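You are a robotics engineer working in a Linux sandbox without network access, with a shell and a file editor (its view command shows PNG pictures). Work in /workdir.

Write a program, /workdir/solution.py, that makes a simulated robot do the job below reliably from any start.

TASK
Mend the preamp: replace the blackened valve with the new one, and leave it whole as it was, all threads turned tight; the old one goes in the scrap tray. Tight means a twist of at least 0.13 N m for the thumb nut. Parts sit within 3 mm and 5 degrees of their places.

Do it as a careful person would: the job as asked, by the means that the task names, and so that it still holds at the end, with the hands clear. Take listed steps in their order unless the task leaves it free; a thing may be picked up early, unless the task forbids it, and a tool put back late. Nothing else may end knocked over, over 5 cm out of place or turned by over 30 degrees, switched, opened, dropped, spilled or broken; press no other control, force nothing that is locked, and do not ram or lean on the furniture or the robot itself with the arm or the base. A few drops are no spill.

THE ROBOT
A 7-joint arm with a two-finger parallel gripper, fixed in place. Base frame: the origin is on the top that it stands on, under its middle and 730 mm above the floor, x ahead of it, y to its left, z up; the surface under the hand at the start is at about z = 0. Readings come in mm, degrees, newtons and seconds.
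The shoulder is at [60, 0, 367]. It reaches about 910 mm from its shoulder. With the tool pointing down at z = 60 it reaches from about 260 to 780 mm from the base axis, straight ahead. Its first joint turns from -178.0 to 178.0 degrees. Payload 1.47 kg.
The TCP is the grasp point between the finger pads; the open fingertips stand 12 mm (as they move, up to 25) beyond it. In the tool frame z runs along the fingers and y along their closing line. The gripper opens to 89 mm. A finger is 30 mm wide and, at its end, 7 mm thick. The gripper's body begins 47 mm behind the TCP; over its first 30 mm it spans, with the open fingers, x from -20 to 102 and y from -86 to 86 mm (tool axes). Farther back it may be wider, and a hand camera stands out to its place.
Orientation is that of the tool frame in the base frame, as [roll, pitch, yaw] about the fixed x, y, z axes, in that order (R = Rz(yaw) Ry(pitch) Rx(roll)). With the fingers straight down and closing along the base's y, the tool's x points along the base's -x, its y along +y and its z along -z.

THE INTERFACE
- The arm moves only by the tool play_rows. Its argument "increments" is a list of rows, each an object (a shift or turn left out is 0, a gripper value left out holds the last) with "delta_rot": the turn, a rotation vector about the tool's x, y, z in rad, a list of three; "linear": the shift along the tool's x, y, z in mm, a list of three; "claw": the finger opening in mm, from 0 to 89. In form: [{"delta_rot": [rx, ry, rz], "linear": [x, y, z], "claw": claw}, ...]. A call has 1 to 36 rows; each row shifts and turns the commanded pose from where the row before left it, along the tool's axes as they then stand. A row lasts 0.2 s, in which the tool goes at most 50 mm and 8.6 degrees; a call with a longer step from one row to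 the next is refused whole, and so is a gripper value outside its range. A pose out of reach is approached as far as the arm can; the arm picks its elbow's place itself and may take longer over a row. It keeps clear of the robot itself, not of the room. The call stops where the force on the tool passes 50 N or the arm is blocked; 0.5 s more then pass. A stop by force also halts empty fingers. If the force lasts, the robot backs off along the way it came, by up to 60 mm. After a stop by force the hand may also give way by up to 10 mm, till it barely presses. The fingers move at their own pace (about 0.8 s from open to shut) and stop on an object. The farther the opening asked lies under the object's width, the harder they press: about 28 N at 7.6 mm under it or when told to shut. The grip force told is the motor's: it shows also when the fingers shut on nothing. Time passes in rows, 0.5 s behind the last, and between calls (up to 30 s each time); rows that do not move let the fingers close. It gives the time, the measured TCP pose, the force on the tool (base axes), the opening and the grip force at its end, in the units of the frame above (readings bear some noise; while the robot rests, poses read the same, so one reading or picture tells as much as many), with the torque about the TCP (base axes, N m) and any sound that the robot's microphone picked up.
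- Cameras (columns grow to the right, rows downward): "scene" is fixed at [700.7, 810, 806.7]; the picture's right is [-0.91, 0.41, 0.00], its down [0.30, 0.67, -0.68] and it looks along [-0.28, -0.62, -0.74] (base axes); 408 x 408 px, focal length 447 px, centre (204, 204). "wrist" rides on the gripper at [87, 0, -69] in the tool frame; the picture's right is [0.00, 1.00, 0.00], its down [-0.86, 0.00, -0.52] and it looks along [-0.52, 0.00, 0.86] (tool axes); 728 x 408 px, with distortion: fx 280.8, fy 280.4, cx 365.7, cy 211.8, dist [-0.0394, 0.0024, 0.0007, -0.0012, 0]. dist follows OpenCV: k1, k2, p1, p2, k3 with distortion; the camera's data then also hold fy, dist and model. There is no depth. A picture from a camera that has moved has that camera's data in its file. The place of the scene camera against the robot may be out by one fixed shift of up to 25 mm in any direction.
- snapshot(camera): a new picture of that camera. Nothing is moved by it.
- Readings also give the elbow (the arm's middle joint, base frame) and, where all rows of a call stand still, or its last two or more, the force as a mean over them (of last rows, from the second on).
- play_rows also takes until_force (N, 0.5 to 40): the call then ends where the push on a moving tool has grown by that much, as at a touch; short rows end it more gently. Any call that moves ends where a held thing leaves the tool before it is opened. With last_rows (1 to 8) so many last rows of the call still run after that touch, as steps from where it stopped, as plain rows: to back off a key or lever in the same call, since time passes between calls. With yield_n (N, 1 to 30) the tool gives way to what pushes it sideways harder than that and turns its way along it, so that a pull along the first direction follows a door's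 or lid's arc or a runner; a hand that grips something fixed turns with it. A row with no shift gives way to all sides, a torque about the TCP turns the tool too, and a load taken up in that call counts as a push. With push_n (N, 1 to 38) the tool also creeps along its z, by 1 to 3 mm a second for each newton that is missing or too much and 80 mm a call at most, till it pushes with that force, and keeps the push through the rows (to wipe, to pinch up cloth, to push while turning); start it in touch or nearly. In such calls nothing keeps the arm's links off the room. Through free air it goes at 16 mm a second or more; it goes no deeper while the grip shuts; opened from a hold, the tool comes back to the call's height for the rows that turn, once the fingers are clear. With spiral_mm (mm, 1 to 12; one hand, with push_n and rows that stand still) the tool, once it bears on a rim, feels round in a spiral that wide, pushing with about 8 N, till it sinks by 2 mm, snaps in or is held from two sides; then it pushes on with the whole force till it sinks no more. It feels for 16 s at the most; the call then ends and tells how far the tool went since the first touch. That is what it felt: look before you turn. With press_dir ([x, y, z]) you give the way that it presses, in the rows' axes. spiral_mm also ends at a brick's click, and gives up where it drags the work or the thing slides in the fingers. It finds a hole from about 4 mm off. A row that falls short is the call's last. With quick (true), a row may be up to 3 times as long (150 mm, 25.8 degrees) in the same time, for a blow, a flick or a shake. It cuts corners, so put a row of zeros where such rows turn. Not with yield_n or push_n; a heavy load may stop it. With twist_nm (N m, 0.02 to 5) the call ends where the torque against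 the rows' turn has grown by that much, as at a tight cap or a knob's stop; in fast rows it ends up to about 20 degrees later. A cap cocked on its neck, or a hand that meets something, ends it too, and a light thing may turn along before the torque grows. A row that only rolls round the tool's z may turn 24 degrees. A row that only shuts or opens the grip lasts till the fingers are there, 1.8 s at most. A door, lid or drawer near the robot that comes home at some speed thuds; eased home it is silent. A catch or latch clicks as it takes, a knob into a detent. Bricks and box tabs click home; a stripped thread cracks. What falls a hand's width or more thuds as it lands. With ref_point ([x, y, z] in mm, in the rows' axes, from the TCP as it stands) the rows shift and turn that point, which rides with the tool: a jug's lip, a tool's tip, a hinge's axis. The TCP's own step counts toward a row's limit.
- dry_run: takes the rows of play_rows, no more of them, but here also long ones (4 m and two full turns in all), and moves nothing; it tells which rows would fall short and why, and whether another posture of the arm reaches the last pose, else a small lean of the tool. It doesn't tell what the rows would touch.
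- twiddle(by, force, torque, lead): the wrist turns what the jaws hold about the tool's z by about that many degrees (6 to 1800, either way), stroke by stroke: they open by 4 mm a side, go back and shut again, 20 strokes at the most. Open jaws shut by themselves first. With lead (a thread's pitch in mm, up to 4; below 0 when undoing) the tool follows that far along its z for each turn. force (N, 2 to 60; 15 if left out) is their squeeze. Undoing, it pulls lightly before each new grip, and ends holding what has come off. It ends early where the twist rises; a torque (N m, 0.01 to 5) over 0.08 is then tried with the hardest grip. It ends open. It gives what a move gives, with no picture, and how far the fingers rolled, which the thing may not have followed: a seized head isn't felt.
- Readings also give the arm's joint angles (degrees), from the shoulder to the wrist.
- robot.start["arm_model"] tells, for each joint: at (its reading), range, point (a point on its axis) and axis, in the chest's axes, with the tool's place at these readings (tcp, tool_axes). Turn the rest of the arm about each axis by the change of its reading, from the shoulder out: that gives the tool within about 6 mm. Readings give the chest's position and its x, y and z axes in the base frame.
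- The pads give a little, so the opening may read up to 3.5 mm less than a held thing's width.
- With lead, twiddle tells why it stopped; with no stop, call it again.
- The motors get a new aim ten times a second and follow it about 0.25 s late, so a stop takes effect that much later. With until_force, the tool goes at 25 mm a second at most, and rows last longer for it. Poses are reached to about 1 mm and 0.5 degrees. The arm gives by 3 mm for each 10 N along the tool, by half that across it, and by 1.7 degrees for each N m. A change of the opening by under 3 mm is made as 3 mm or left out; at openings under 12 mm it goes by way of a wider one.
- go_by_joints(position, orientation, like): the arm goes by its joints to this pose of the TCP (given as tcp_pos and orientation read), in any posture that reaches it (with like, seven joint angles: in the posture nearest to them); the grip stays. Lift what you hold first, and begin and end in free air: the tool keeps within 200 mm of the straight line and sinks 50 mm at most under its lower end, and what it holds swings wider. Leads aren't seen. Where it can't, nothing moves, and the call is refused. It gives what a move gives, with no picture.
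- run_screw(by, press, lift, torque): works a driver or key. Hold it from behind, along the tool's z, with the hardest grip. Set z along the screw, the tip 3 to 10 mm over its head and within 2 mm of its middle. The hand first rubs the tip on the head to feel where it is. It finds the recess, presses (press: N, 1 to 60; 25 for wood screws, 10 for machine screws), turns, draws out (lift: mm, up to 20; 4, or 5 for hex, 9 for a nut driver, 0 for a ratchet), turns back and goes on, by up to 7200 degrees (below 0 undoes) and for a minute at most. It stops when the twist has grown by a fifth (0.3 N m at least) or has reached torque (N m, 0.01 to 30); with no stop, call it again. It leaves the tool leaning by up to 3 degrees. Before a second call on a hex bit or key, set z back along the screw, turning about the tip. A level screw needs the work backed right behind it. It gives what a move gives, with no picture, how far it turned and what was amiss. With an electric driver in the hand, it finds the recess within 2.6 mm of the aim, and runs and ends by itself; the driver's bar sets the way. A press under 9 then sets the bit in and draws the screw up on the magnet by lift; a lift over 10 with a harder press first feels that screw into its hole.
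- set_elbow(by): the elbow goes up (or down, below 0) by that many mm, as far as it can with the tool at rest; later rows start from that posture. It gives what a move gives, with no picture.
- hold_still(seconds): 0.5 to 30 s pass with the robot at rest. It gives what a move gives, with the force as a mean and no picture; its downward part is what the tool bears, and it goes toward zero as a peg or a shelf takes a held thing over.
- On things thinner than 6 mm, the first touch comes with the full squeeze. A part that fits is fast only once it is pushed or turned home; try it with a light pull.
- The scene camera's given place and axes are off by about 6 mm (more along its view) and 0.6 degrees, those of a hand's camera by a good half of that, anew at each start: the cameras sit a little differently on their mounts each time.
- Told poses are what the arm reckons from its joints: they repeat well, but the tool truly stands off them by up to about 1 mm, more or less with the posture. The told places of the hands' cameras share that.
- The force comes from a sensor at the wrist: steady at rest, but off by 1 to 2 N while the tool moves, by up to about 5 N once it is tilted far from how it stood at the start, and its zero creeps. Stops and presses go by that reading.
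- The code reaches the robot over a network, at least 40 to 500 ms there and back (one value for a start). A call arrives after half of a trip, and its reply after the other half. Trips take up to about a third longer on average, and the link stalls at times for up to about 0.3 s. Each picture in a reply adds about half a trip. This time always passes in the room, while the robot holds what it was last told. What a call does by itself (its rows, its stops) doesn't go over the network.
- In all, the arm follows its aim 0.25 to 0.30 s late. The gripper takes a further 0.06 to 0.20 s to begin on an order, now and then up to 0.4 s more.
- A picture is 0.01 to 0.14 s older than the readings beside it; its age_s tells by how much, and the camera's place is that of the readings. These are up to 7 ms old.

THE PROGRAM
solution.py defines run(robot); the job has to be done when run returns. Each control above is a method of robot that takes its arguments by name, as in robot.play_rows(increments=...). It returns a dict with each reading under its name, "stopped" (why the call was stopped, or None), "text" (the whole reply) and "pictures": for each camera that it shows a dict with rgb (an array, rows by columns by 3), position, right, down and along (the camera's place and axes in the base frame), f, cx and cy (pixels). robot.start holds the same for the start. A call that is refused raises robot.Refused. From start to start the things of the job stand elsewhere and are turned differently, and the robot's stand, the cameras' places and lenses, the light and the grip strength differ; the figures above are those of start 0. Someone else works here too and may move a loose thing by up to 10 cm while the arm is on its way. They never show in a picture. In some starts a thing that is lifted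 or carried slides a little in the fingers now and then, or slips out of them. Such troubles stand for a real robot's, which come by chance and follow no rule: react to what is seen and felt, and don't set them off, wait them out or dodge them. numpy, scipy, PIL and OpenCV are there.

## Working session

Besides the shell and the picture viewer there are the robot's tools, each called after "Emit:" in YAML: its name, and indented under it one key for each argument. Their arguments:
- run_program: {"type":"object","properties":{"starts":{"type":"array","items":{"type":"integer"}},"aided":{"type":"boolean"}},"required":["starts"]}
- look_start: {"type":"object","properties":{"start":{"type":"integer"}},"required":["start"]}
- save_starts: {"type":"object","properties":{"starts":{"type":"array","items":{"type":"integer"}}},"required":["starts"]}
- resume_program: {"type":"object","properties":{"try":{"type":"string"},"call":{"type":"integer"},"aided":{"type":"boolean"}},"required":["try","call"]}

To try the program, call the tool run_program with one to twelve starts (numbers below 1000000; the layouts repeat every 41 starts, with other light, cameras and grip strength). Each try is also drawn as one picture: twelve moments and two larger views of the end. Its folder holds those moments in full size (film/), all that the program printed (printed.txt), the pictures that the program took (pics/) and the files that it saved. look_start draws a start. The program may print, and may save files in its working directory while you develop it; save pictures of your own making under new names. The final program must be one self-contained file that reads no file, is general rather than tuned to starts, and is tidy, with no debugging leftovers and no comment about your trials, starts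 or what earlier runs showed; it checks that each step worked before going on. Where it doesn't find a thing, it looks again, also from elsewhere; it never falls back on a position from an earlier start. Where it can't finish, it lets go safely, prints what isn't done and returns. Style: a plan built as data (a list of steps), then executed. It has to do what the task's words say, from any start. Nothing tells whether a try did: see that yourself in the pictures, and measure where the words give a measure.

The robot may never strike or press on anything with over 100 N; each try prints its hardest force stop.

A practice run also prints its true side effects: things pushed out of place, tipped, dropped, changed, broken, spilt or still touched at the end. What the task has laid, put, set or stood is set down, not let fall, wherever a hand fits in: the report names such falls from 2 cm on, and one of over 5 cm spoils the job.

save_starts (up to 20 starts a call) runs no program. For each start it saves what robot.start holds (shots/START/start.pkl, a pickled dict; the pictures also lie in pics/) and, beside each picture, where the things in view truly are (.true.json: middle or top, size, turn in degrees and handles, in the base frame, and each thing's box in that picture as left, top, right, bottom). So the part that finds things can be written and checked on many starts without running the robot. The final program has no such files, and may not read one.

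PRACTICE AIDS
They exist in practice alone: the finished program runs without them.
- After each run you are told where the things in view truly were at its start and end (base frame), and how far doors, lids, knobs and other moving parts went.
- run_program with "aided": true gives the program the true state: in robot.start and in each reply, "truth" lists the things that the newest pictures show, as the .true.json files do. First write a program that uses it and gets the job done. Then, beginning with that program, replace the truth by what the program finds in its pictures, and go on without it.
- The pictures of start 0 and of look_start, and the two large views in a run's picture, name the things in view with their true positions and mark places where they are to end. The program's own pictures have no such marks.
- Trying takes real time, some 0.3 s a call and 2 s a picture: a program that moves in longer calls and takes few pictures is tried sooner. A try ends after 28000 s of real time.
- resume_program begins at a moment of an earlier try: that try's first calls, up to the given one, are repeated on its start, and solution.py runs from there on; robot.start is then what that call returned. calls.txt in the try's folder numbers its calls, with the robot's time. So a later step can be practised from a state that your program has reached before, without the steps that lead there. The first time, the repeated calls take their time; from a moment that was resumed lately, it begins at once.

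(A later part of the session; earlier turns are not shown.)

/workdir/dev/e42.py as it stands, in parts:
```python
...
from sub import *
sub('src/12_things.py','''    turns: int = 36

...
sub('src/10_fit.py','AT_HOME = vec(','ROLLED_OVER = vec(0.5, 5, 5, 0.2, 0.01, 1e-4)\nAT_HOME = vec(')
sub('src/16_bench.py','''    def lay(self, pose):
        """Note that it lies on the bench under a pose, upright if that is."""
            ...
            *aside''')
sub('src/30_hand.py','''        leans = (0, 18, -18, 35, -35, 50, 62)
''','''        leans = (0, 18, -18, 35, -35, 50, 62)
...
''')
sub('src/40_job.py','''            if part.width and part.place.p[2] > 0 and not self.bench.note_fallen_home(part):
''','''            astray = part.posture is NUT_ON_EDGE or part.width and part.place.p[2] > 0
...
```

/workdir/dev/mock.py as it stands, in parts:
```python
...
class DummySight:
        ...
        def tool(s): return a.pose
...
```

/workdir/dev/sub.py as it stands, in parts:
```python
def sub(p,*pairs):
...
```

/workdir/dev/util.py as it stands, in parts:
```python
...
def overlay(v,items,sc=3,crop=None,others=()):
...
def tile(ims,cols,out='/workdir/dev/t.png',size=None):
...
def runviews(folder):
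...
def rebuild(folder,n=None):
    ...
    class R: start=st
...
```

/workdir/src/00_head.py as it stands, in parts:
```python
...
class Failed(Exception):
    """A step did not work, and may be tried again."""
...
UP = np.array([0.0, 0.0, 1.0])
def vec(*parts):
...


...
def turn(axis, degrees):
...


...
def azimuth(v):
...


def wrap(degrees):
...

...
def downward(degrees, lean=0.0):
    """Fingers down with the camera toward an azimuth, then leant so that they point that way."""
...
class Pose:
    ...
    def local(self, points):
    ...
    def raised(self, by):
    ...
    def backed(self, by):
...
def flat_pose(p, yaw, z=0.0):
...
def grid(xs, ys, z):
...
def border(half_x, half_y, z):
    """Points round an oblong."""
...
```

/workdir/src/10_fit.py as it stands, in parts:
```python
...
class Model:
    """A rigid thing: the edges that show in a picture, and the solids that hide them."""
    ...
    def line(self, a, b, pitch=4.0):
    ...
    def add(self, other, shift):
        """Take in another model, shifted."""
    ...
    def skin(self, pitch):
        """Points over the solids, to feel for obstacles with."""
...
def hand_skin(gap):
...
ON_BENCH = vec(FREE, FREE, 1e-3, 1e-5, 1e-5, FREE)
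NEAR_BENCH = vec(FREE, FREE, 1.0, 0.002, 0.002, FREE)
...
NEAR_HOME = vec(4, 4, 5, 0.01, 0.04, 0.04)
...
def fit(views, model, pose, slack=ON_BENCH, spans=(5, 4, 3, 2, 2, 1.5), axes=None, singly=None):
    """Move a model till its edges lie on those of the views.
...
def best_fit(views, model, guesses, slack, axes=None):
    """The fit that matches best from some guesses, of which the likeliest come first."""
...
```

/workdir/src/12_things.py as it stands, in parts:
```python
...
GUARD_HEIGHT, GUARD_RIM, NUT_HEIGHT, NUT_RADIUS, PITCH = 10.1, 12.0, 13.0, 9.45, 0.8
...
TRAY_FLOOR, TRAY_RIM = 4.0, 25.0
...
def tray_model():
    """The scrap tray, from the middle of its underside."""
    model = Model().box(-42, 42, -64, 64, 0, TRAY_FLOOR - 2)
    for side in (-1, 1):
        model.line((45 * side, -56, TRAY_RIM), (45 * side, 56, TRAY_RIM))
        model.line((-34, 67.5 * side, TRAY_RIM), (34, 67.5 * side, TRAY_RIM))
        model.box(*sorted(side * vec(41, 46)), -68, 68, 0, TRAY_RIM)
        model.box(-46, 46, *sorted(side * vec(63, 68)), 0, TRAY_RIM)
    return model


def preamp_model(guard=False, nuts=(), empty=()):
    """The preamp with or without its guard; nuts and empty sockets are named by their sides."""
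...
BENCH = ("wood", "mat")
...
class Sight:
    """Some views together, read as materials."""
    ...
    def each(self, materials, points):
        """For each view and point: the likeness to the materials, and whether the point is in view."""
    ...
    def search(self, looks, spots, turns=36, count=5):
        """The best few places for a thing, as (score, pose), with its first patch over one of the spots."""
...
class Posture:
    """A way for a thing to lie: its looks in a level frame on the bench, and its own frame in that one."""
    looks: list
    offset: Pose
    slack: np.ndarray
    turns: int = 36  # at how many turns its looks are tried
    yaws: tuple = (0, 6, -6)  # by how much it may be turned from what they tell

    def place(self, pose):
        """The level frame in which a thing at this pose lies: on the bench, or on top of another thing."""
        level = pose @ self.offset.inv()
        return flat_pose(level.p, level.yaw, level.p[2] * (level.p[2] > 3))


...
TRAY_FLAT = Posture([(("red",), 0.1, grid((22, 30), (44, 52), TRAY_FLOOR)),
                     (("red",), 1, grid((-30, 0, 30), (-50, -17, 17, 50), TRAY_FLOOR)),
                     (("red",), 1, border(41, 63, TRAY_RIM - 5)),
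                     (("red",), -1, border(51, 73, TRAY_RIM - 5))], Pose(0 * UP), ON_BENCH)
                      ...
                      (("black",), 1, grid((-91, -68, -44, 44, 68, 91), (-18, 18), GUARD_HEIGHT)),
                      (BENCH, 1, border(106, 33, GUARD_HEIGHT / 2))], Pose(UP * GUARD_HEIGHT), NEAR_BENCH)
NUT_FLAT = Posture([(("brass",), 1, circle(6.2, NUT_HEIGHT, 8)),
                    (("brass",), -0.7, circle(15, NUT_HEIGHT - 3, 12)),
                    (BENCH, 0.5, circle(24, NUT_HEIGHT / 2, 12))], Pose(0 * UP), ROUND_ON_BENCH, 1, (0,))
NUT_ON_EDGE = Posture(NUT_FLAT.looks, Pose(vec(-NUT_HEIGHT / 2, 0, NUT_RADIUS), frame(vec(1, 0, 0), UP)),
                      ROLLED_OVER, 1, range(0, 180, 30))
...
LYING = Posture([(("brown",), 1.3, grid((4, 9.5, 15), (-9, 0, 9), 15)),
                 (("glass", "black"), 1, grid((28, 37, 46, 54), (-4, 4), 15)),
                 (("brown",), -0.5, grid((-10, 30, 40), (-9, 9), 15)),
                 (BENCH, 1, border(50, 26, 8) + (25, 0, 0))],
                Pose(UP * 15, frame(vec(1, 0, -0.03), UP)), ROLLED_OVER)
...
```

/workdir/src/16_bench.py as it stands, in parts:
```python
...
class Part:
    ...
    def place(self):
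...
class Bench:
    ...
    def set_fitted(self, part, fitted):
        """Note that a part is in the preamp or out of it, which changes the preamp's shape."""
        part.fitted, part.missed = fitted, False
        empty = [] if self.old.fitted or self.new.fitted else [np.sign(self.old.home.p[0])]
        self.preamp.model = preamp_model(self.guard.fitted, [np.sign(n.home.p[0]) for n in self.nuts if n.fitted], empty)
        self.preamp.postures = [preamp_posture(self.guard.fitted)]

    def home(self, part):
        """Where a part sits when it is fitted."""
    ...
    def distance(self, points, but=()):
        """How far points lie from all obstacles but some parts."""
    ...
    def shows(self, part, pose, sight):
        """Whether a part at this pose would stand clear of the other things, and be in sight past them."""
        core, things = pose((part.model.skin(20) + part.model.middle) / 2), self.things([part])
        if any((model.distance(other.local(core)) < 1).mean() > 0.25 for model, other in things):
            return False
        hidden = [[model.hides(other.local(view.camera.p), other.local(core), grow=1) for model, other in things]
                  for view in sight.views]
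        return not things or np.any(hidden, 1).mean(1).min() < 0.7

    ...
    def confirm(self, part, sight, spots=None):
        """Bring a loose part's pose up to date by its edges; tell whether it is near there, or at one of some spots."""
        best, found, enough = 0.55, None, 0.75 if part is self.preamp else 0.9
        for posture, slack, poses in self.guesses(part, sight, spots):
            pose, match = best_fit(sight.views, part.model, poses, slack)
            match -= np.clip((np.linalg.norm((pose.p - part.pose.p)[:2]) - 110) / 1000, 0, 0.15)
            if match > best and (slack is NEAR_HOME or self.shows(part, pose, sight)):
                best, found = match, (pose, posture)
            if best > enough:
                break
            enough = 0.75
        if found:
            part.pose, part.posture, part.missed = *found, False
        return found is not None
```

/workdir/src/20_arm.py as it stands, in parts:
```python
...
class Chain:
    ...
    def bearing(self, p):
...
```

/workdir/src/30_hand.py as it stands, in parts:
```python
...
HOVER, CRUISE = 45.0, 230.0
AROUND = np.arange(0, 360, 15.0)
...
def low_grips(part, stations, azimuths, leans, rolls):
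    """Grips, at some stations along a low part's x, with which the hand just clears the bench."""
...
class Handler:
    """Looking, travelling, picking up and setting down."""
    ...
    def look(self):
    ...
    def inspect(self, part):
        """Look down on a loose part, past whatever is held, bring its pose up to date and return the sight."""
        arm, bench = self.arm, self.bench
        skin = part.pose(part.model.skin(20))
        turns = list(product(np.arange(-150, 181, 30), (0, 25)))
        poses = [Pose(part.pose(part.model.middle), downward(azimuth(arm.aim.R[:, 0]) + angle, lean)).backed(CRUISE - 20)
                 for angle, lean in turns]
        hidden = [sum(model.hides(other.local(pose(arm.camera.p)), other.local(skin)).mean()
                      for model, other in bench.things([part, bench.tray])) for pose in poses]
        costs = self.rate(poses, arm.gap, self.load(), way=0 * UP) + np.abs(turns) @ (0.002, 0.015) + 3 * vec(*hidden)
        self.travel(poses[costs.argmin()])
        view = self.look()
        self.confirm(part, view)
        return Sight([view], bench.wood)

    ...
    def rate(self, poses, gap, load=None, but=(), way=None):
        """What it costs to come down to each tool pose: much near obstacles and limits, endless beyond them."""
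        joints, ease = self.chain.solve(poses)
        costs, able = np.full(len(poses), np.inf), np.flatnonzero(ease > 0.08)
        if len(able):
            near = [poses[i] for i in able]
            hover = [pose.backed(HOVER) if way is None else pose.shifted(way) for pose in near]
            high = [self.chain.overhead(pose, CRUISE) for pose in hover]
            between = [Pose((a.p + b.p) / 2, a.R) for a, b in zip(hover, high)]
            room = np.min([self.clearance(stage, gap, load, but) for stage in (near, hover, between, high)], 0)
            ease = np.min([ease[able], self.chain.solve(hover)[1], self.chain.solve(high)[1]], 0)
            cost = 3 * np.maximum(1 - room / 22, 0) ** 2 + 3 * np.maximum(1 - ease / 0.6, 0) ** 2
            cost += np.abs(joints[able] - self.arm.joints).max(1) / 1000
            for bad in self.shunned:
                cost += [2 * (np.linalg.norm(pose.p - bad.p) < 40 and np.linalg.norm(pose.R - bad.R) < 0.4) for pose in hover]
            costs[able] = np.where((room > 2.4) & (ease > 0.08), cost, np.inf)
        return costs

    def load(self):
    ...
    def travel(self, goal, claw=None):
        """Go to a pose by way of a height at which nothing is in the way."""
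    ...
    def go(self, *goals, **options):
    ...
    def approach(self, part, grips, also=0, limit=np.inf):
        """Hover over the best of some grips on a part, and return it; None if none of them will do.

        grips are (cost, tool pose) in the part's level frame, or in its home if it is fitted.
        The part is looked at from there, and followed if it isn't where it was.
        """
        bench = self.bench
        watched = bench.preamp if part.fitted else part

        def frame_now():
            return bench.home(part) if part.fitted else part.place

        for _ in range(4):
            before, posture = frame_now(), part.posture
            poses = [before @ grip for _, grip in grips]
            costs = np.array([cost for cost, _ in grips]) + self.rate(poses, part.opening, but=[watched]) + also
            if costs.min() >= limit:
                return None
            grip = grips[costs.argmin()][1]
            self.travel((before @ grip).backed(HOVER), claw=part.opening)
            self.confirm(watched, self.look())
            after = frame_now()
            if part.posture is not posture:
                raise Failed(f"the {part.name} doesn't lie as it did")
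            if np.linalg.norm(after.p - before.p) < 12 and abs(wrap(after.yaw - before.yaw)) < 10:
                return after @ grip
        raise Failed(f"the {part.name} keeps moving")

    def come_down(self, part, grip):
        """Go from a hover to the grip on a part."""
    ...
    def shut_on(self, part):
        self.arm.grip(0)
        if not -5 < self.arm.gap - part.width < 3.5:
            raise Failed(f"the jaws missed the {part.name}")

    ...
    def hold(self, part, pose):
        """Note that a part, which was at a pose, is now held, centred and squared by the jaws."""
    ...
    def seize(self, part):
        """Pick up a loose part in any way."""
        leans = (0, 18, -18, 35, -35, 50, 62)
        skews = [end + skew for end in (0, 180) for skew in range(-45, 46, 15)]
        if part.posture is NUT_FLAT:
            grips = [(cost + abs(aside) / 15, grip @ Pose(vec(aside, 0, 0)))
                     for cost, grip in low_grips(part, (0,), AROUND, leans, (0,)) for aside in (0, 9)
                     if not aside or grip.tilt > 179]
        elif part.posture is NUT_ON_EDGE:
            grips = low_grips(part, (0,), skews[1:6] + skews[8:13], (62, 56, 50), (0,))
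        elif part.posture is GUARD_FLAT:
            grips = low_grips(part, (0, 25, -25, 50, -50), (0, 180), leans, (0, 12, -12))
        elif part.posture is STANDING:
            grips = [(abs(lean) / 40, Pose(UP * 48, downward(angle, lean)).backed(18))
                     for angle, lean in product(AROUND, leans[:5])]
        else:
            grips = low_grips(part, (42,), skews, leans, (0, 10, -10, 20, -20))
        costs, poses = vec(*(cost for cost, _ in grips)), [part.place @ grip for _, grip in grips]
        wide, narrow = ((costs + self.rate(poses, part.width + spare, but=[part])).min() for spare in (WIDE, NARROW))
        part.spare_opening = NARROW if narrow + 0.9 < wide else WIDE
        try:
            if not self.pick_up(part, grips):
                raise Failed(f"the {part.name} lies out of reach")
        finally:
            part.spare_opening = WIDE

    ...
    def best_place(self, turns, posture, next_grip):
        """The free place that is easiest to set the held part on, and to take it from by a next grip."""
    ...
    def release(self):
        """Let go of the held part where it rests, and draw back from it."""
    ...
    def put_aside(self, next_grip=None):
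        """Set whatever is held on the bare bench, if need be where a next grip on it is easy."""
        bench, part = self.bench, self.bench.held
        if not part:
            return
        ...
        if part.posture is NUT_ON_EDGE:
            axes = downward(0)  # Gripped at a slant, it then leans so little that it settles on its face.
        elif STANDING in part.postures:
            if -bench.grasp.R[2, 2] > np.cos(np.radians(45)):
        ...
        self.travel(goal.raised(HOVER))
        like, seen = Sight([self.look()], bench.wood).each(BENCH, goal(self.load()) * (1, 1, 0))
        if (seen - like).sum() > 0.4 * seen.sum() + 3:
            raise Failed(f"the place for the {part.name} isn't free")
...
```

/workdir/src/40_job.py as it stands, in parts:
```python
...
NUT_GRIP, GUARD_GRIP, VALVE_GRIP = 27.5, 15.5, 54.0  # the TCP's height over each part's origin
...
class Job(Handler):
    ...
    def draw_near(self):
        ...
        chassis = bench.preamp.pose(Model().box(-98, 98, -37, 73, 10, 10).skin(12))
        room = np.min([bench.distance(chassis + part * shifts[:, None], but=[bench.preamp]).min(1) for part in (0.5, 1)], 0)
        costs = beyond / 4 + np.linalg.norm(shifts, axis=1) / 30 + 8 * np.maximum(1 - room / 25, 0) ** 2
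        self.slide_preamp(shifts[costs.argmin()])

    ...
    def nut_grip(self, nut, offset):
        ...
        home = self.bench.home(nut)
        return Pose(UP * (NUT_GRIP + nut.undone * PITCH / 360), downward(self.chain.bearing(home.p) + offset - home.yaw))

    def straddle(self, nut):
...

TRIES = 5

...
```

```bash
cd /workdir && cat dev/sub.py && python3 - <<'E'
import sys; sys.path.insert(0,'dev')
from sub import sub
sub('src/16_bench.py',
'''            pose, match = best_fit(sight.views, part.model, poses, slack)
            match -=''','''            pose, match = best_fit(sight.views, part.model, poses, slack)
            for pitch in posture.repeats if slack is not NEAR_HOME else ():
                other = fit(sight.views, part.model, pose @ Pose(vec(pitch, 0, 0)), slack)
                pose, match = other if other[1] > match + 0.04 else (pose, match)
            match -=''')
sub('src/12_things.py',
'''    yaws: tuple = (0, 6, -6)  # by how much it may be turned from what they tell
''','''    yaws: tuple = (0, 6, -6)  # by how much it may be turned from what they tell
    repeats: tuple = ()  # shifts along it after which its edges look nearly the same
''',
'''                      (BENCH, 1, border(106, 33, GUARD_HEIGHT / 2))], Pose(UP * GUARD_HEIGHT), NEAR_BENCH)''',
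'''                      (BENCH, 1, border(106, 33, GUARD_HEIGHT / 2))],
                     Pose(UP * GUARD_HEIGHT), NEAR_BENCH, repeats=(22, -22, 22, -22))''')
sub('src/30_hand.py',
'''                return after @ grip
        raise''','''                return after @ grip
            if not part.fitted:
                self.inspect(part)
        raise''',
'''            grips = low_grips(part, (0,), skews[1:6] + skews[8:13], (62, 56, 50), (0,))
''','''            grips = [(cost, grip @ Pose(vec(8 * (grip.tilt > 179), 0, 0)))
                     for cost, grip in low_grips(part, (0,), skews[1:6] + skews[8:13], (62, 56, 50, 0), (0,))]
''',
'''            axes = downward(0)  # Gripped at a slant, it then leans so little that it settles on its face.
''','''            # Tipped by some 60 degrees from how it was gripped, it settles on its face.
            axes = downward(0, 0 if abs(bench.grasp.R[2, 2]) > 0.4 else 62)
''',
'''        like, seen = Sight([self.look()], bench.wood).each(BENCH, goal(self.load()) * (1, 1, 0))
''','''        harmless = BENCH + ("black",) * (part is bench.guard)
        like, seen = Sight([self.look()], bench.wood).each(harmless, goal(self.load()) * (1, 1, 0))
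''')
E
for s in 100 106; do echo "--- $s"; W=200 dev/ctx 045 $s 'FAILED the scrap' 14 3; done; for s in 110 105; do echo "--- $s"; W=200 dev/ctx 045 $s 'FAILED the jaws missed' 12 3; done
```

```text
def sub(p,*pairs):
    p='/workdir/'+p; s=open(p).read()
    for a,b in zip(pairs[::2],pairs[1::2]):
        assert s.count(a)==1,(p,a,s.count(a))
        s=s.replace(a,b)
    open(p,'w').write(s)
def between(p,a,b,new):
    p='/workdir/'+p; s=open(p).read(); i=s.index(a); j=s.index(b,i+1) if b else len(s)
    open(p,'w').write(s[:i]+new+s[j:])
--- 100
#195 373.90 touch<touch<set_down uf5 [705.2,195.3,62.8] az 51.10 q7 -136 F [-0.2,0.6,0.2] Mz -0.04 gap 27.60 
#196 376.20 touch<touch<set_down uf3.0 [705.6,195.7,52.4] az 51.20 q7 -138 F [0.0,0.6,1.4] Mz -0.04 gap 27.60 STOP touch@8
#197 377.30 release<set_down<scrap_old_valve [705.5,195.6,52.4] az 51.20 q7 -138 F [0.1,0.6,1.5] Mz -0.04 gap 27.60 
#198 378.50 grip<release<set_down [705.1,195.6,53.1] az 51.20 q7 -138 F [-0.4,0.5,0.7] Mz -0.05 gap 43.20 
#199 380.20 release<set_down<scrap_old_valve [682.9,168.1,81.8] az 51.10 q7 -139 F [-0.3,0.5,0.6] Mz -0.05 gap 43.20 
#200 381.80 travel<inspect<scrap_old_valve [682.8,168.8,179.2] az 51.10 q7 -124 F [-0.2,0.5,0.8] Mz -0.05 gap 43.20 
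#201 384.70 swing<travel<inspect [718.8,213.3,223.0] az 51.10 q7 -33 F [-0.1,0.4,0.3] Mz 0.00 gap 43.20 
#203 look
 best(1) 90 match 0.50 moved [-0.23 0.57 0. ] [ 0. 0. -0.04]
 best(45) 90 match 0.43 moved [3.64 0.97 0. ] [-0. -0. 0.18]
 best(45) 90 match 0.43 moved [-0.54 -5.3 0. ] [ 0. 0. -0.42]
 best(45) 90 match 0.41 moved [2.97 1.01 0. ] [-0. 0. -2.29]
 best(45) 90 match 0.42 moved [4.45 0.06 0. ] [ 0. 0. -0.27]
 seen scrap tray False
 FAILED the scrap tray isn't where it was
#204 389.30 grip<get_clear<recover [718.7,213.6,223.0] az 51.10 q7 -33 F [0.1,0.2,0.2] Mz 0.00 gap 57.20 
#205 391.30 survey<recover [698.3,207.1,330.0] az 51.20 q7 -33 F [0.2,0.1,0.2] Mz 0.00 gap 0.00 
#206 394.30 swing<view_from_above<survey [355.3,298.5,390.6] az 45.30 q7 0 F [-0.1,0.4,0.4] Mz -0.02 gap 0.00 
--- 106
#198 363.90 touch<touch<set_down uf5 [497.6,91.5,62.4] az 150.40 q7 -162 F [-0.1,0.4,-0.6] Mz 0.06 gap 27.80 
#199 366.10 touch<touch<set_down uf3.0 [498.6,92.0,52.1] az 150.40 q7 -162 F [-0.3,0.4,-0.7] Mz 0.04 gap 27.80 STOP touch@7
#200 367.10 release<set_down<scrap_old_valve [498.1,91.2,53.0] az 150.40 q7 -162 F [-0.2,0.1,-0.7] Mz 0.03 gap 27.80 
#201 368.40 grip<release<set_down [498.7,91.6,52.9] az 150.40 q7 -162 F [-0.1,0.5,-0.2] Mz 0.08 gap 43.30 
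#202 369.80 release<set_down<scrap_old_valve [528.1,74.8,81.7] az 150.30 q7 -160 F [0.1,0.3,-0.5] Mz 0.05 gap 43.30 
#203 371.30 travel<inspect<scrap_old_valve [527.7,74.6,180.0] az 150.30 q7 -157 F [-0.6,0.5,-0.1] Mz 0.05 gap 43.30 
#204 373.40 swing<travel<inspect [477.9,102.5,223.1] az 150.40 q7 -137 F [-0.3,0.0,0.3] Mz 0.02 gap 43.30 
#206 look
 best(1) 90 match 0.66 moved [-1.23 -2. 0. ] [-0. 0. 0.78]
 best(45) 90 match 0.53 moved [-5.84 -2.68 -0. ] [ 0. -0. -0.79]
 best(45) 90 match 0.40 moved [-0.53 1.13 -0. ] [ 0. -0. -0.55]
 best(45) 90 match 0.41 moved [ 1.42 -0.96 -0. ] [-0. -0. 1.4]
 best(45) 90 match 0.45 moved [ 3.2 -0.38 -0. ] [ 0. -0. 4.68]
 seen scrap tray False
 FAILED the scrap tray isn't where it was
#207 377.40 grip<get_clear<recover [478.1,102.3,222.9] az 150.30 q7 -137 F [-0.2,-0.2,0.2] Mz 0.02 gap 57.40 
#208 379.30 survey<recover [478.0,102.0,330.1] az 150.30 q7 -136 F [-0.2,0.0,0.0] Mz 0.02 gap 0.00 
#209 383.00 swing<view_from_above<survey [366.0,287.7,390.3] az 43.20 q7 0 F [-0.3,-0.6,0.4] Mz 0.04 gap 0.00 
--- 110
 best(3) 58 match 0.82 moved [0.01 0.35 0.77] [-0. 0. 0.]
 height 0.77
== screw on the right thumb nut 16
#423 682.90 travel<approach<pick_up [533.4,450.3,179.6] az 27.00 q7 17 F [-0.6,0.0,-0.6] Mz -0.03 gap 35.20 
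#424 687.20 swing<travel<approach [324.2,324.3,180.2] az -150.20 q7 -158 F [-0.5,0.0,-0.4] Mz -0.03 gap 35.20 
#425 692.20 touch<touch<travel uf10 [325.0,324.3,72.8] az -150.30 q7 -158 F [-0.7,-0.3,-0.3] Mz -0.02 gap 35.20 
#427 look
 best(1) 58 match 0.95 moved [ 0.08 -0.18 -0.06] [-0. -0. -0.]
 seen right thumb nut True [324.39 323.72 -0.06] -150.20 
#428 694.20 come_down<close_on<pick_up [324.6,323.8,60.3] az -150.30 q7 -158 F [-0.7,-0.1,-0.6] Mz -0.03 gap 35.20 
#429 696.70 touch<touch<come_down uf6 [324.8,323.8,27.7] az -150.30 q7 -157 F [-0.3,0.0,-0.6] Mz -0.02 gap 35.20 
#430 698.10 grip<shut_on<close_on [324.9,323.8,27.7] az -150.30 q7 -157 F [-0.2,-0.2,-0.7] Mz -0.02 gap 0.00 
 FAILED the jaws missed the right thumb nut
#431 699.30 grip<get_clear<recover [324.8,323.8,27.7] az -150.30 q7 -157 F [-0.3,-0.2,-0.6] Mz -0.02 gap 29.90 
#432 702.00 touch<touch<get_clear uf15 [324.3,323.8,72.4] az -150.30 q7 -157 F [-0.5,0.0,-0.5] Mz -0.03 gap 29.90 
#433 704.00 survey<recover [323.8,323.3,329.3] az -150.30 q7 -160 F [-0.9,0.0,-1.1] Mz -0.03 gap 0.00 
--- 105
#344 594.40 release<let_go<fit_guard [629.3,212.5,165.4] az 42.40 q7 -22 F [-0.4,0.1,0.2] Mz 0.00 gap 59.50 
== screw on the left thumb nut 20
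#345 595.40 travel<approach<pick_up [629.5,212.1,180.1] az 42.40 q7 -22 F [-0.4,-0.1,0.2] Mz 0.00 gap 59.50 
#346 596.80 swing<travel<approach [539.1,449.2,179.9] az 44.50 q7 -1 F [-0.3,0.1,0.1] Mz 0.01 gap 59.50 
#347 598.10 grip<travel<approach [539.2,449.0,180.4] az 44.90 q7 -1 F [-0.4,-0.1,0.1] Mz 0.01 gap 34.80 
#348 603.30 touch<touch<travel uf10 [539.3,448.4,72.5] az 44.90 q7 -1 F [-0.3,0.2,0.1] Mz 0.01 gap 34.50 
#350 look
 best(1) 58 match 1.00 moved [ 0.59 -0.24 -0.12] [-0. 0. 0.]
 seen left thumb nut True [539.92 448.22 -0.12] -165.20 
#351 605.80 come_down<close_on<pick_up [539.7,448.3,60.8] az 44.90 q7 -1 F [-0.3,0.0,-0.1] Mz 0.01 gap 34.80 
#352 608.30 touch<touch<come_down uf6 [539.8,447.8,27.9] az 44.90 q7 -1 F [-0.3,0.0,0.2] Mz 0.01 gap 34.50 
#353 609.80 grip<shut_on<close_on [539.8,447.9,28.0] az 44.90 q7 -1 F [-0.3,-0.1,0.2] Mz 0.01 gap 0.00 
 FAILED the jaws missed the left thumb nut
#354 611.00 grip<get_clear<recover [539.8,447.8,28.0] az 44.90 q7 -1 F [-0.1,0.1,0.2] Mz 0.01 gap 30.00 
#355 613.70 touch<touch<get_clear uf15 [539.8,448.6,72.5] az 44.90 q7 -1 F [-0.3,0.2,-0.1] Mz 0.01 gap 30.00 
#356 615.80 survey<recover [540.0,447.4,328.2] az 44.90 q7 -1 F [-0.5,0.1,-0.8] Mz 0.01 gap 0.00 
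```

```bash
cd /workdir/dev && cat > t6.py <<'E'
from util import *
ims=[]
for s,n in ((100,203),(106,206)):
    V=runviews(f'/workdir/runs/045_start{s}'); v=V[n]; p=v.parts['scrap tray']
    q,m=fit([v],tray_model(),p,ON_BENCH); print(m)
    ims.append(overlay(v,[(tray_model(),q)],sc=2,crop='auto'))
tile(ims,2,size=(700,600))
E
python3 t6.py; for s in 110 105; do awk '/FAILED the jaws missed/{f=1} f' ../runs/045_start$s/trace.txt | grep "seen.*nut" | head -2; done; grep -h -B6 "seen scrap tray" ../runs/04[15]_start*/trace.txt | grep -A1 "best(1) 90" | grep -o "best(1) 90 match ...." | awk '{print $4}' | sort -n | tr '\n' ' '
```

```text
0.5
0.6555555555555556
   seen right thumb nut True [281.92 414.42  -0.03] -150.20 
   seen right thumb nut True [280.2  412.66  -0.12] -150.20 
   seen left thumb nut True [563.11 504.85  -0.01] -165.20 
   seen right thumb nut True [466.63 144.65   0.04] 180.00 
0.31 0.43 0.50 0.50 0.51 0.54 0.54 0.58 0.62 0.62 0.62 0.66 0.66 0.67 0.67 0.67 0.68 0.69 0.69 0.69 0.70 0.70 0.70 0.71 0.71 0.71 0.74 0.74 0.74 0.74 0.75 0.75 0.76 0.77 0.77 0.80 0.80 0.80 0.81 0.81 0.81 0.81 0.81 0.81 0.81 0.82 0.82 0.82 0.83 0.84 0.85 0.85 0.86 0.86 0.86 0.86 0.87 0.87 0.87 0.87 0.88 0.88 0.88 0.88 0.89 0.89 0.89 0.89 0.89 0.89 0.89 0.91 0.91 0.91 0.93 0.93 0.94 0.94 0.96 0.96 0.96 0.97 0.97 0.99 0.99 0.99 1.00 1.00 1.00 1.00 1.00 1.00 1.00 1.00 1.00 
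```

View /workdir/dev/t.png

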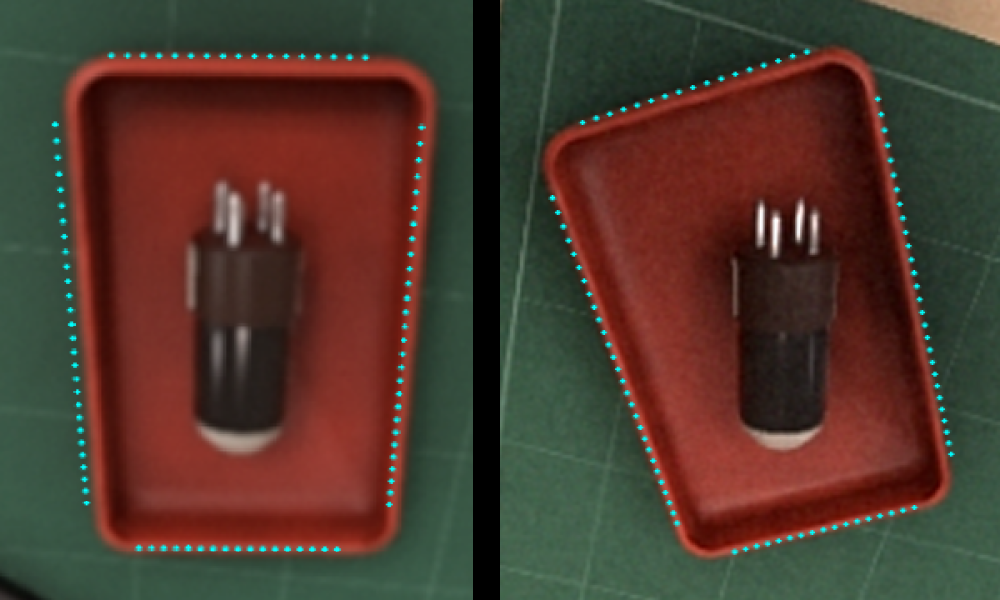

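```bash
cd /workdir/dev && cat > t6.py <<'E'
from util import *
import re
out=[]
for d in sorted(glob.glob('/workdir/runs/04[15]_start*')):
    if not os.path.isdir(d): continue
    V=runviews(d); n=None; row=[]
    T=[t for t in json.load(open(glob.glob(d+'/*true*')[0]))] if glob.glob(d+'/*true*') else None
    for l in open(d+'/trace.txt'):
        m=re.match(r'#(\d+) look',l)
        if m: n=int(m[1]); continue
        if re.match(r'\s+seen scrap tray',l) and n in V and V[n].tool.p[2]<300:
            v=V[n]; p=v.parts['scrap tray']; S=Sight([v],v.r['wood']); around=np.arange(-140,141,4)
            r=S.search(TRAY_FLAT.looks,grid(around,around,0)+p.p*(1,1,0),36)
            row.append(f"{r[0][0]:.2f} {np.round(p.local(r[0][1].p)[:2],1)} {wrap(2*(r[0][1].yaw-p.yaw))/2:.1f}")
    print(d[-12:],' | '.join(row))
E
python3 t6.py
```

```text
/041_start25 0.94 [-6.5  9.5] -0.5 | 0.84 [4.3 1.5] -0.1 | 0.82 [0.9 2.3] 0.4
/041_start30 0.96 [-4.5  3.2] 0.5 | 0.89 [-0.   4.8] -0.3 | 0.90 [ 2.3 -3.8] -0.1
/041_start31 0.97 [5.  3.5] 0.0 | 0.90 [ 3. -2.] -0.0 | 0.85 [-3.5  7.5] -0.6
/041_start32 0.96 [-4.   1.4] 0.0 | 0.90 [-4.1  1.9] -0.2 | 0.88 [ 3.6 -2.4] -0.2
/041_start33 0.98 [ 7.6 -4.4] 0.0 | 0.78 [-2.3  7.7] -0.4 | 0.85 [-5.4  6.5] -0.8
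/041_start34 0.93 [-3.2  3.4] -1.5 | 0.91 [2.8 1.2] 0.4 | 0.91 [2.7 2.3] -0.2
/041_start35 0.98 [2.4 5.5] 0.0 | 0.91 [-0.9 -3. ] 0.1 | 0.92 [-0.4 -5.5] -0.1
/041_start36 0.92 [-5.9 -6.4] -0.0 | 0.84 [2.3 3.1] -0.2 | 0.76 [-0.4 -3.2] -14.1
/041_start37 0.99 [8.3 1.3] 0.0 | 0.88 [2.6 7.7] 0.1 | 0.89 [-3.7  5.5] 0.1
/041_start38 0.98 [-2.1  0.2] -0.5 | 0.81 [15.2 -3.9] 0.4 | 0.87 [-2.2 -4.9] -0.5
/041_start39 0.91 [3.2 4.6] 0.1 | 0.82 [-2.5 -3.1] 0.3 | 0.86 [ 4.2 -4.2] -0.2
/041_start40 0.92 [ 6.9 -3. ] 0.5 | 0.88 [ 1.6 -4.1] 0.4 | 0.88 [ 1.6 -4.8] -0.6
045_start100 0.93 [-1.5  0.8] -0.5 | 0.88 [0.7 5.1] 0.1 | 0.89 [0.9 4. ] 0.1
045_start101 0.86 [6.4 0.4] 0.5 | 0.81 [-5.9  3.8] -0.1 | 0.86 [-3.8 -6.7] 0.6
045_start102 0.88 [-18.4   8.6] -15.5 | 0.86 [-3.1 -4.3] 3.8 | 0.86 [-4.1  7.3] -0.2
045_start103 0.94 [ 2.2 -4.3] 0.8 | 0.89 [-0.1 -3.4] -0.1 | 0.88 [-3.3 -1.6] 0.1
045_start104 0.97 [1.1 1. ] 0.0 | 0.82 [5.6 6.4] -0.2 | 0.87 [-3.8  4.5] -0.6
045_start105 0.94 [-3.2 -7.5] -0.6 | 0.85 [-3.6 -4.5] 1.4 | 0.88 [-3.5  3.5] -0.4
045_start106 0.82 [-3.9  3.2] -15.0 | 0.83 [ 0.2 -4.4] 0.2 | 0.87 [ 23.9 -27.9] -89.4
045_start107 0.93 [-1.9  0.7] 0.5 | 0.84 [-2.6  1.5] 0.2
045_start108 
045_start109 0.95 [-1.4 -0.8] -0.5 | 0.84 [2.5 4.6] -0.2 | 0.85 [-4.1  5.7] -0.1
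045_start110 0.97 [2.8 2.9] 0.5 | 0.89 [-3.6 -4.2] 0.0 | 0.88 [ 4.3 -5.5] -0.7
045_start122 0.97 [-5.9  3.4] 0.0 | 0.87 [-0.5  4.5] 0.2 | 0.87 [5.  4.9] 0.1
```

```bash
cd /workdir/dev && cat > t6.py <<'E'
from util import *
import re
C=[]
for d in sorted(glob.glob('/workdir/runs/04[15]_start*')):
    if not os.path.isdir(d): continue
    V=runviews(d); n=None
    for l in open(d+'/trace.txt'):
        m=re.match(r'#(\d+) look',l)
        if m: n=int(m[1]); continue
        if re.match(r'\s+seen scrap tray',l) and n in V and V[n].tool.p[2]<300: C.append((d[-8:],n,V[n],V[n].parts['scrap tray']))
def mk(ox,oy,ix=None,iy=None,z=25):
    m=Model()
    for side in (-1,1):
        m.line((ox*side,-56,z),(ox*side,56,z)); m.line((-34,oy*side,z),(34,oy*side,z))
        if ix: m.line((ix*side,-56,z),(ix*side,56,z)); m.line((-34,iy*side,z),(34,iy*side,z))
    return m
for name,m in dict(cur=mk(45,67.5),a=mk(44.5,67),b=mk(44,66.5),c=mk(45,67.5,41,63.5),d=mk(44.5,67,41,63.5),e=mk(45,67.5,42,64.5),f=mk(41,63.5),g=mk(42,64.5)).items():
    r=[best_fit([v],m,[p@flat_pose((x,y),0) for x,y in product((0,3,-3),(0,3,-3))],ON_BENCH)[1] for _,_,v,p in C]
    print(name,np.percentile(r,[0,5,10,25,50,75]),[(C[i][0],C[i][1]) for i in np.argsort(r)[:4]])
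E
python3 t6.py; sed -n '/^def find_edges/,/^def edge_rows/p' ../src/10_fit.py
```

```text
cur [0.55 0.67 0.77 0.85 0.92 0.99] [('start102', 191), ('start106', 506), ('_start37', 189), ('_start35', 203)]
a [0.52 0.63 0.7  0.8  0.88 0.96] [('start102', 191), ('start106', 506), ('start101', 196), ('start102', 481)]
b [0.63 0.86 0.88 0.98 1.   1.  ] [('start106', 506), ('start102', 191), ('start109', 202), ('_start31', 189)]
c [0.47 0.6  0.62 0.68 0.73 0.79] [('start106', 506), ('_start37', 189), ('start102', 191), ('_start31', 200)]
d [0.51 0.57 0.59 0.65 0.69 0.75] [('start106', 506), ('start102', 191), ('start102', 481), ('_start31', 189)]
e [0.54 0.79 0.86 0.89 0.92 0.98] [('start106', 506), ('start102', 191), ('_start37', 189), ('_start30', 190)]
f [0.51 0.61 0.63 0.73 0.8  0.87] [('start100', 538), ('start105', 202), ('_start25', 200), ('start106', 506)]
g [0.58 0.8  0.88 0.99 1.   1.  ] [('start106', 506), ('_start33', 192), ('_start37', 189), ('start102', 191)]
def find_edges(view, uv, normals, span):
    """The offset along each normal to the likeliest edge within a span, and its strength."""
    steps = np.arange(-span - 1.5, span + 1.6, 0.5)
    tangents = normals[:, ::-1] * (1, -1)
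    lines = uv[:, None] + steps[:, None] * normals[:, None]
    profile = sum(view.sample(view.tone, lines + side * tangents[:, None]) for side in (-0.8, 0, 0.8)) / 3
    slope = np.linalg.norm(profile[:, 2:] - profile[:, :-2], axis=2)
    before, middle, after = slope[:, :-2], slope[:, 1:-1], slope[:, 2:]
    offsets = steps[2:-2]
    score = np.where((middle >= before) & (middle > after), np.sqrt(middle), 0)
    score = score * np.exp(-0.5 * (offsets / (0.8 * span)) ** 2)
    at = np.arange(len(uv)), score.argmax(1)
    bend = np.minimum(before[at] - 2 * middle[at] + after[at], -1e-6)
    offset = offsets[at[1]] + np.clip(0.25 * (before[at] - after[at]) / bend, -0.25, 0.25)
    return offset, np.where(score[at] > 0, middle[at], 0)


def edge_rows(view, model, pose, span):
```

```bash
cd /workdir && python3 - <<'E'
import sys; sys.path.insert(0,'dev')
from sub import sub
sub('src/12_things.py',
'''        model.line((45 * side, -56, TRAY_RIM), (45 * side, 56, TRAY_RIM))
        model.line((-34, 67.5 * side, TRAY_RIM), (34, 67.5 * side, TRAY_RIM))
''','''        model.line((44 * side, -56, TRAY_RIM), (44 * side, 56, TRAY_RIM))
        model.line((-34, 66.5 * side, TRAY_RIM), (34, 66.5 * side, TRAY_RIM))
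''')
sub('src/16_bench.py',
'''        core, things = pose((part.model.skin(20) + part.model.middle) / 2), self.things([part])
''','''        core = pose((part.model.skin(20) + part.model.middle) / 2)
        things = self.things([part, self.old] if part is self.tray else [part])
''')
E
awk '/== fit the new valve/{f=1} f' runs/045_start122/trace.txt | cut -c1-190 | head -64
```

```text
== fit the new valve 8
#209 417.80 swing<travel<inspect  [435.4, 111.1, 224.7] az -44.90 q7 61 F [0.2, -0.1, 0.3] Mz 0.01 gap 43.30  
#211 look
   best(1) 100 match 0.91 moved [-2.17 -0.97  0.25] [1.31 0.21 0.  ]
   seen new valve True [446.94 127.31  15.25] -130.65 
#212 425.20 swing<travel<approach  [399.9, 121.3, 180.1] az 82.80 q7 -9 F [0.4, 0.2, 0.0] Mz -0.04 gap 43.30  
#213 431.40 touch<touch<travel {'until_force': 10} [399.8, 121.6, 73.3] az 82.50 q7 11 F [0.4, 0.2, 0.0] Mz -0.03 gap 43.30  
#215 look
   best(1) 100 match 0.84 moved [-0.81  0.41  0.64] [-1.2   0.61  0.  ]
   search [(0.87, [448, 119]), (0.75, [550, -18]), (0.72, [460, 91]), (0.67, [539, 14]), (0.63, [465, 86])]
   search [(0.83, [590, 91]), (0.79, [548, -2]), (0.77, [543, 123]), (0.75, [418, 58]), (0.71, [523, 43])]
   best(37) 100 match 0.86 moved [-2.    8.03  0.59] [3.91 0.41 0.  ]
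   seen new valve True [446.22 127.44  15.59] -135.12 
#216 435.10 come_down<close_on<pick_up  [402.4, 116.4, 64.0] az 81.30 q7 12 F [0.3, 0.0, -0.2] Mz -0.01 gap 43.30  
#217 437.80 touch<touch<come_down {'until_force': 6} [413.5, 99.0, 38.4] az 81.30 q7 16 F [0.3, 0.2, -0.1] Mz -0.01 gap 43.30  
#218 439.90 grip<shut_on<close_on  [413.1, 98.5, 38.9] az 80.90 q7 16 F [0.8, 0.7, 1.4] Mz -0.05 gap 32.60  
   FAILED the jaws missed the new valve
#219 441.40 grip<get_clear<recover  [413.1, 98.6, 38.8] az 80.90 q7 16 F [0.5, 0.1, 0.0] Mz -0.04 gap 45.90  
#220 444.10 touch<touch<get_clear {'until_force': 15} [398.3, 123.5, 73.1] az 80.90 q7 12 F [0.4, 0.1, -0.2] Mz -0.03 gap 45.90  
#221 446.40 survey<recover  [397.2, 123.8, 329.5] az 81.00 q7 -30 F [0.5, 0.4, -0.1] Mz -0.04 gap 0.00  
#222 448.30 swing<view_from_above<survey  [338.8, 313.6, 390.1] az 48.20 q7 0 F [0.1, -0.1, 0.8] Mz 0.03 gap 0.00  
#224 look
#225 452.90 swing<view_from_above<survey  [561.1, 271.5, 389.7] az 28.50 q7 0 F [0.3, 0.0, 0.6] Mz 0.02 gap 0.00  
#227 look
#228 457.60 swing<view_from_above<survey  [475.8, 62.0, 390.1] az 8.60 q7 0 F [0.2, -0.1, 0.6] Mz 0.03 gap 0.00  
#230 look
#231 462.10 swing<view_from_above<survey  [394.4, 180.5, 390.4] az 28.20 q7 0 F [0.3, -0.1, 0.2] Mz 0.02 gap 0.00  
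#233 look
   best(1) 236 match 0.94 moved [0.42 0.49 0.27] [ 0.01 -0.01 -0.04]
   seen preamp True [625.1  164.05   0.27] -137.84 
   best(1) 90 match 0.89 moved [ 1.02 -0.15  0.  ] [-0.    0.   -0.06]
   search [(0.85, [496, 31]), (0.71, [465, 37]), (0.68, [499, 2]), (0.64, [527, 31]), (0.63, [467, 61])]
   best(1) 90 match 0.97 moved [-2.49  2.49  0.  ] [-0.    0.    0.84]
   seen scrap tray True [493.96  33.76   0.  ] 45.34 
   best(1) 214 match 0.95 moved [ 0.49  0.76 -0.48] [0.06 0.02 0.19]
   seen guard True [504.25 360.43   9.62] -134.92 
   best(1) 58 match 0.97 moved [-0.27  0.28 -0.09] [0. 0. 0.]
   seen left thumb nut True [612.   306.29  -0.09] 165.00 
   best(1) 58 match 0.95 moved [-0.09  0.02 -0.11] [ 0. -0. -0.]
   seen right thumb nut True [521.94 269.56  -0.11] 165.10 
   best(1) 100 match 0.79 moved [-3.71  6.63  0.04] [9.86 0.32 0.01]
   search [(0.91, [445, 132]), (0.73, [517, 20]), (0.63, [513, 32]), (0.63, [34, 838]), (0.62, [631, 197])]
   search [(0.76, [46, 204]), (0.71, [92, 200]), (0.71, [647, 100]), (0.7, [692, 10]), (0.68, [910, -3])]
   best(1) 100 match 0.88 moved [-3.59  2.68 -0.2 ] [6.94 0.49 0.01]
   seen new valve True [441.51 134.46  14.8 ] -126.15 
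#234 468.10 swing<travel<inspect  [431.6, 114.1, 224.1] az 28.30 q7 -11 F [0.4, 0.1, 0.3] Mz 0.02 gap 0.00  
#236 look
   best(1) 100 match 0.83 moved [0.15 0.45 0.21] [-0.58  0.16  0.  ]
   search [(0.9, [437, 137]), (0.78, [520, 17]), (0.77, [517, 32]), (0.63, [432, 110]), (0.57, [495, 9])]
   search [(0.92, [457, 280]), (0.72, [439, 115]), (0.59, [486, 63]), (0.57, [489, 74]), (0.54, [574, 19])]
   best(3) 100 match 0.86 moved [ 3.94 -2.23  0.03] [-9.18  0.15  0.17]
   seen new valve True [440.71 135.15  15.03] -113.42 
#237 476.10 swing<travel<approach  [416.2, 82.8, 180.2] az -68.30 q7 44 F [0.0, -0.3, 0.6] Mz 0.02 gap 0.00  
#238 477.90 grip<travel<approach  [416.1, 82.7, 180.0] az -68.30 q7 44 F [0.0, -0.2, 0.7] Mz 0.01 gap 43.70  
#239 483.20 touch<touch<travel {'until_force': 10} [416.8, 82.3, 76.1] az -68.30 q7 17 F [0.1, -0.1, 0.7] Mz 0.03 gap 43.30  
#241 look
   best(1) 100 match 0.81 moved [-0.34 -0.51 -0.08] [ 0.11 -0.31 -0.  ]
   search [(0.82, [524, 27]), (0.72, [443, 145]), (0.69, [497, 6]), (0.58, [559, 120]), (0.54, [490, 73])]
   search [(0.68, [338, 273]), (0.67, [344, 256]), (0.58, [539, 103]), (0.52, [557, 125]), (0.48, [509, 45])]
   best(45) 100 match 0.78 moved [-2.59 -9.61 -0.18] [-6.54 -0.43  0.2 ]
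   seen new valve True [440.33 134.61  14.92] -116.66 
#242 486.80 come_down<close_on<pick_up  [416.5, 86.1, 65.2] az -68.30 q7 14 F [0.1, -0.1, 0.8] Mz 0.02 gap 43.70  
#243 489.50 touch<touch<come_down {'until_force': 6} [419.0, 93.9, 43.5] az -68.40 q7 9 F [0.1, -0.2, 1.4] Mz 0.01 gap 43.70 STOP stopped in row 9: the force on the tool changed by as much a
#244 490.60 come_down<close_on<pick_up  [416.1, 82.1, 75.8] az -68.30 q7 17 F [0.1, 0.2, 1.0] Mz 0.01 gap 43.70  
```

```bash
cd /workdir && python3 - <<'E'
import sys; sys.path.insert(0,'dev')
from sub import sub
sub('src/30_hand.py',
'''        if not -5 < self.arm.gap - part.width < 3.5:
''','''        askew = 4 * (part.posture is LYING and not part.fitted)
        if not -5 < self.arm.gap - part.width < 3.5 + askew:
''',
'''        poses = [Pose(part.pose(part.model.middle), downward(azimuth(arm.aim.R[:, 0]) + angle, lean)).backed(CRUISE - 20)
                 for angle, lean in turns]
''','''        middle, facing = part.pose(part.model.middle), azimuth(arm.aim.R[:, 0])
        poses = [Pose(middle, downward(facing + angle, lean)).backed(CRUISE - 20) for angle, lean in turns]
''',
'''                cost += [2 * (np.linalg.norm(pose.p - bad.p) < 40 and np.linalg.norm(pose.R - bad.R) < 0.4) for pose in hover]
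''','''                cost += [2 * (np.linalg.norm(pose.p - bad.p) < 40 and np.linalg.norm(pose.R - bad.R) < 0.4)
                         for pose in hover]
''')
sub('src/16_bench.py',
'''        self.preamp.model = preamp_model(self.guard.fitted, [np.sign(n.home.p[0]) for n in self.nuts if n.fitted], empty)
''','''        nuts = [np.sign(nut.home.p[0]) for nut in self.nuts if nut.fitted]
        self.preamp.model = preamp_model(self.guard.fitted, nuts, empty)
''')
sub('src/40_job.py',
'''        room = np.min([bench.distance(chassis + part * shifts[:, None], but=[bench.preamp]).min(1) for part in (0.5, 1)], 0)
''','''        room = np.min([bench.distance(chassis + share * shifts[:, None], but=[bench.preamp]).min(1)
                       for share in (0.5, 1)], 0)
''',
'''        return Pose(UP * (NUT_GRIP + nut.undone * PITCH / 360), downward(self.chain.bearing(home.p) + offset - home.yaw))
''','''        angle = self.chain.bearing(home.p) + offset - home.yaw
        return Pose(UP * (NUT_GRIP + nut.undone * PITCH / 360), downward(angle))
''','TRIES = 5','TRIES = 6')
E
awk 'length>120{print FILENAME": "FNR}' src/*.py; cat dev/mk.sh dev/drop.py; cat dev/st; cd dev; cat > t4.py <<'E'
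from util import *
J=rebuild('045_start108'); b=J.bench; part=b.nuts[0]; part.posture=NUT_ON_EDGE
def pick(part,grips,*a):
    poses=[part.place@g for _,g in grips]; c=vec(*(c for c,_ in grips))+J.rate(poses,part.opening,but=[part]); print(c)
    g=poses[c.argmin()]; J.arm.pose=J.arm.aim=g; J.hold(part,part.pose); print(b.grasp); 
    axes = downward(0, 0 if abs(b.grasp.R[2, 2]) > 0.4 else 62)
    goal=J.best_place([turn("z", angle) @ axes for angle in AROUND], NUT_FLAT, None); print(goal.p,(goal@b.grasp).tilt, goal(hand_skin(19))[:,2].min())
    return True
J.pick_up=pick; J.seize(part)
E
python3 t4.py
```

```text
#!/bin/bash
# mk.sh [tries] [extra files]
cd /workdir && T=${1:-5}; shift; cat src/*.py dev/trace.py "$@" | sed "s/^TRIES = 5/TRIES = $T/" > solution.py && python -c "import ast;ast.parse(open('/workdir/solution.py').read())"


# ---- development: open the jaws at a random moment of some carries, to practise recoveries
_D={'count':{}}; _hold0=Handler.hold; _call0=Arm.call; _note0=Arm.note; _check0=Handler.check_held
def _hold(s,part,pose):
    if 'rng' not in _D:
        _D['rng']=r=np.random.default_rng(int(s.arm.robot.start['pictures']['scene']['rgb'].sum())+DROPSEED)
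        keys=[(n,w) for n in ('left thumb nut','right thumb nut','guard','new valve') for w in (0,1)]+[('blackened valve',0)]
        keys=[k for k in keys if DROPONLY in k[0]]
        _D['due']={keys[i] for i in r.choice(len(keys),min(DROPS,len(keys)),replace=False)}
    import sys; f=sys._getframe(1); names=[]
    while f: names.append(f.f_code.co_name); f=f.f_back
    back=int(any(n in names for n in ('fit_nut','fit_guard','fit_new_valve')) and 'stand_up' not in names)
    key=(part.name,back); _D['at']=None
    if key in _D['due'] and 'recover' not in names:
        _D['due'].discard(key); _D['at']=_D['t']+_D['rng'].uniform(0.5,22 if back else 10); _D['key']=key; _D['job']=s
    return _hold0(s,part,pose)
def _note(s,reply): _D['t']=reply['t']; _note0(s,reply)
def _check(s):
    if _D.get('at') and _D['t']>_D['at'] and s.bench.held:
        _D['at']=None; h=s.bench.held; w=s.arm.pose@s.bench.grasp
        print('DROP',_D['key'],np.round(s.bench.home(h).local(w.p)).tolist()); L('   DROP',_D['key']); s.arm.grip(s.arm.gap+14); s.arm.grip(0)
    _check0(s)
Handler.hold=_hold; Arm.note=_note; Handler.check_held=_check
DROPS,DROPSEED,DROPONLY=2,1,'nut'
#!/usr/bin/env python3
import sys,glob,re
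for f in sorted(glob.glob(f'/workdir/runs/{sys.argv[1]}_start*/trace.txt'),key=lambda s:int(re.search(r'start(\d+)',s)[1])):
    out=[];step=''
    for l in open(f):
        if l.startswith('=='): step=l[3:].strip(); out.append('|')
        m=re.search(r'touch<(line_up|sink|press_home) +\{.until_force.: ([\d.]+)\} \[[^\]]*, ([\d.]+)\]',l)
        if m: out.append(m[1][0]+m[3])
        m=re.search(r'twiddle.*rolled: ([-\d.]+)',l)
        if m: out.append('tw'+m[1].split('.')[0]+('!' if 'rose' in l else ''))
        if 'FAILED' in l: out.append('F')
        if 'heard' in l: out.append(l.split('heard: ')[1].split()[0])
    print(re.search(r'start\d+',f)[0],re.sub(r'(\| )+','| ',' '.join(out)))
[ inf  inf  inf 2.79  inf  inf  inf 1.58  inf  inf  inf 1.94  inf  inf  inf 1.93  inf  inf  inf 2.99  inf  inf  inf  inf  inf  inf  inf  inf  inf  inf  inf  inf  inf
  inf  inf  inf  inf  inf  inf  inf]
Pose(p=array([-14.77,  -0.  ,  18.18]), R=array([[-0.,  0.,  1.],
       [ 0.,  1., -0.],
       [-1.,  0., -0.]]))
[492.08 493.46  26.01] 27.96611681466174 1.0282365307444117
```

```bash
cd /workdir && sed -i 's/s\/^TRIES = 5/s\/^TRIES = 6/; s/T=${1:-5}/T=${1:-6}/' dev/mk.sh && cat > dev/edge.py <<'E'


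# ---- development: stand each nut on its edge once, to practise righting it from above
_put0=Handler.put_aside; _done=set(); _low0=low_grips
def _put(s,*a):
    b=s.bench; part=b.held
    if part in b.nuts and part.name not in _done:
        _done.add(part.name)
        load=s.load
        turns=[downward(x,64) for x in AROUND]
        s.load=lambda: np.vstack([load(),hand_skin(19)[np.argsort((hand_skin(19)@turns[0].T)[:,2])[:2]]])
        rest=s.resting; s.resting=lambda *a: rest(*a).raised(1.5)
        goal=s.best_place(turns,NUT_FLAT,None); del s.load, s.resting
        s.travel(goal.raised(HOVER)); s.go(goal,step=10); s.release(); part.missed=True
        raise Failed('stood on edge')
    return _put0(s,*a)
Handler.put_aside=_put
def low_grips(part,st,az,leans,rolls):
    return _low0(part,st,az,(0,) if part.posture is NUT_ON_EDGE else leans,rolls)
_plan0=make_plan
def make_plan(job): return _plan0(job)[:5]
E
dev/mk.sh 4 dev/edge.py
```

```text
(no output)
```

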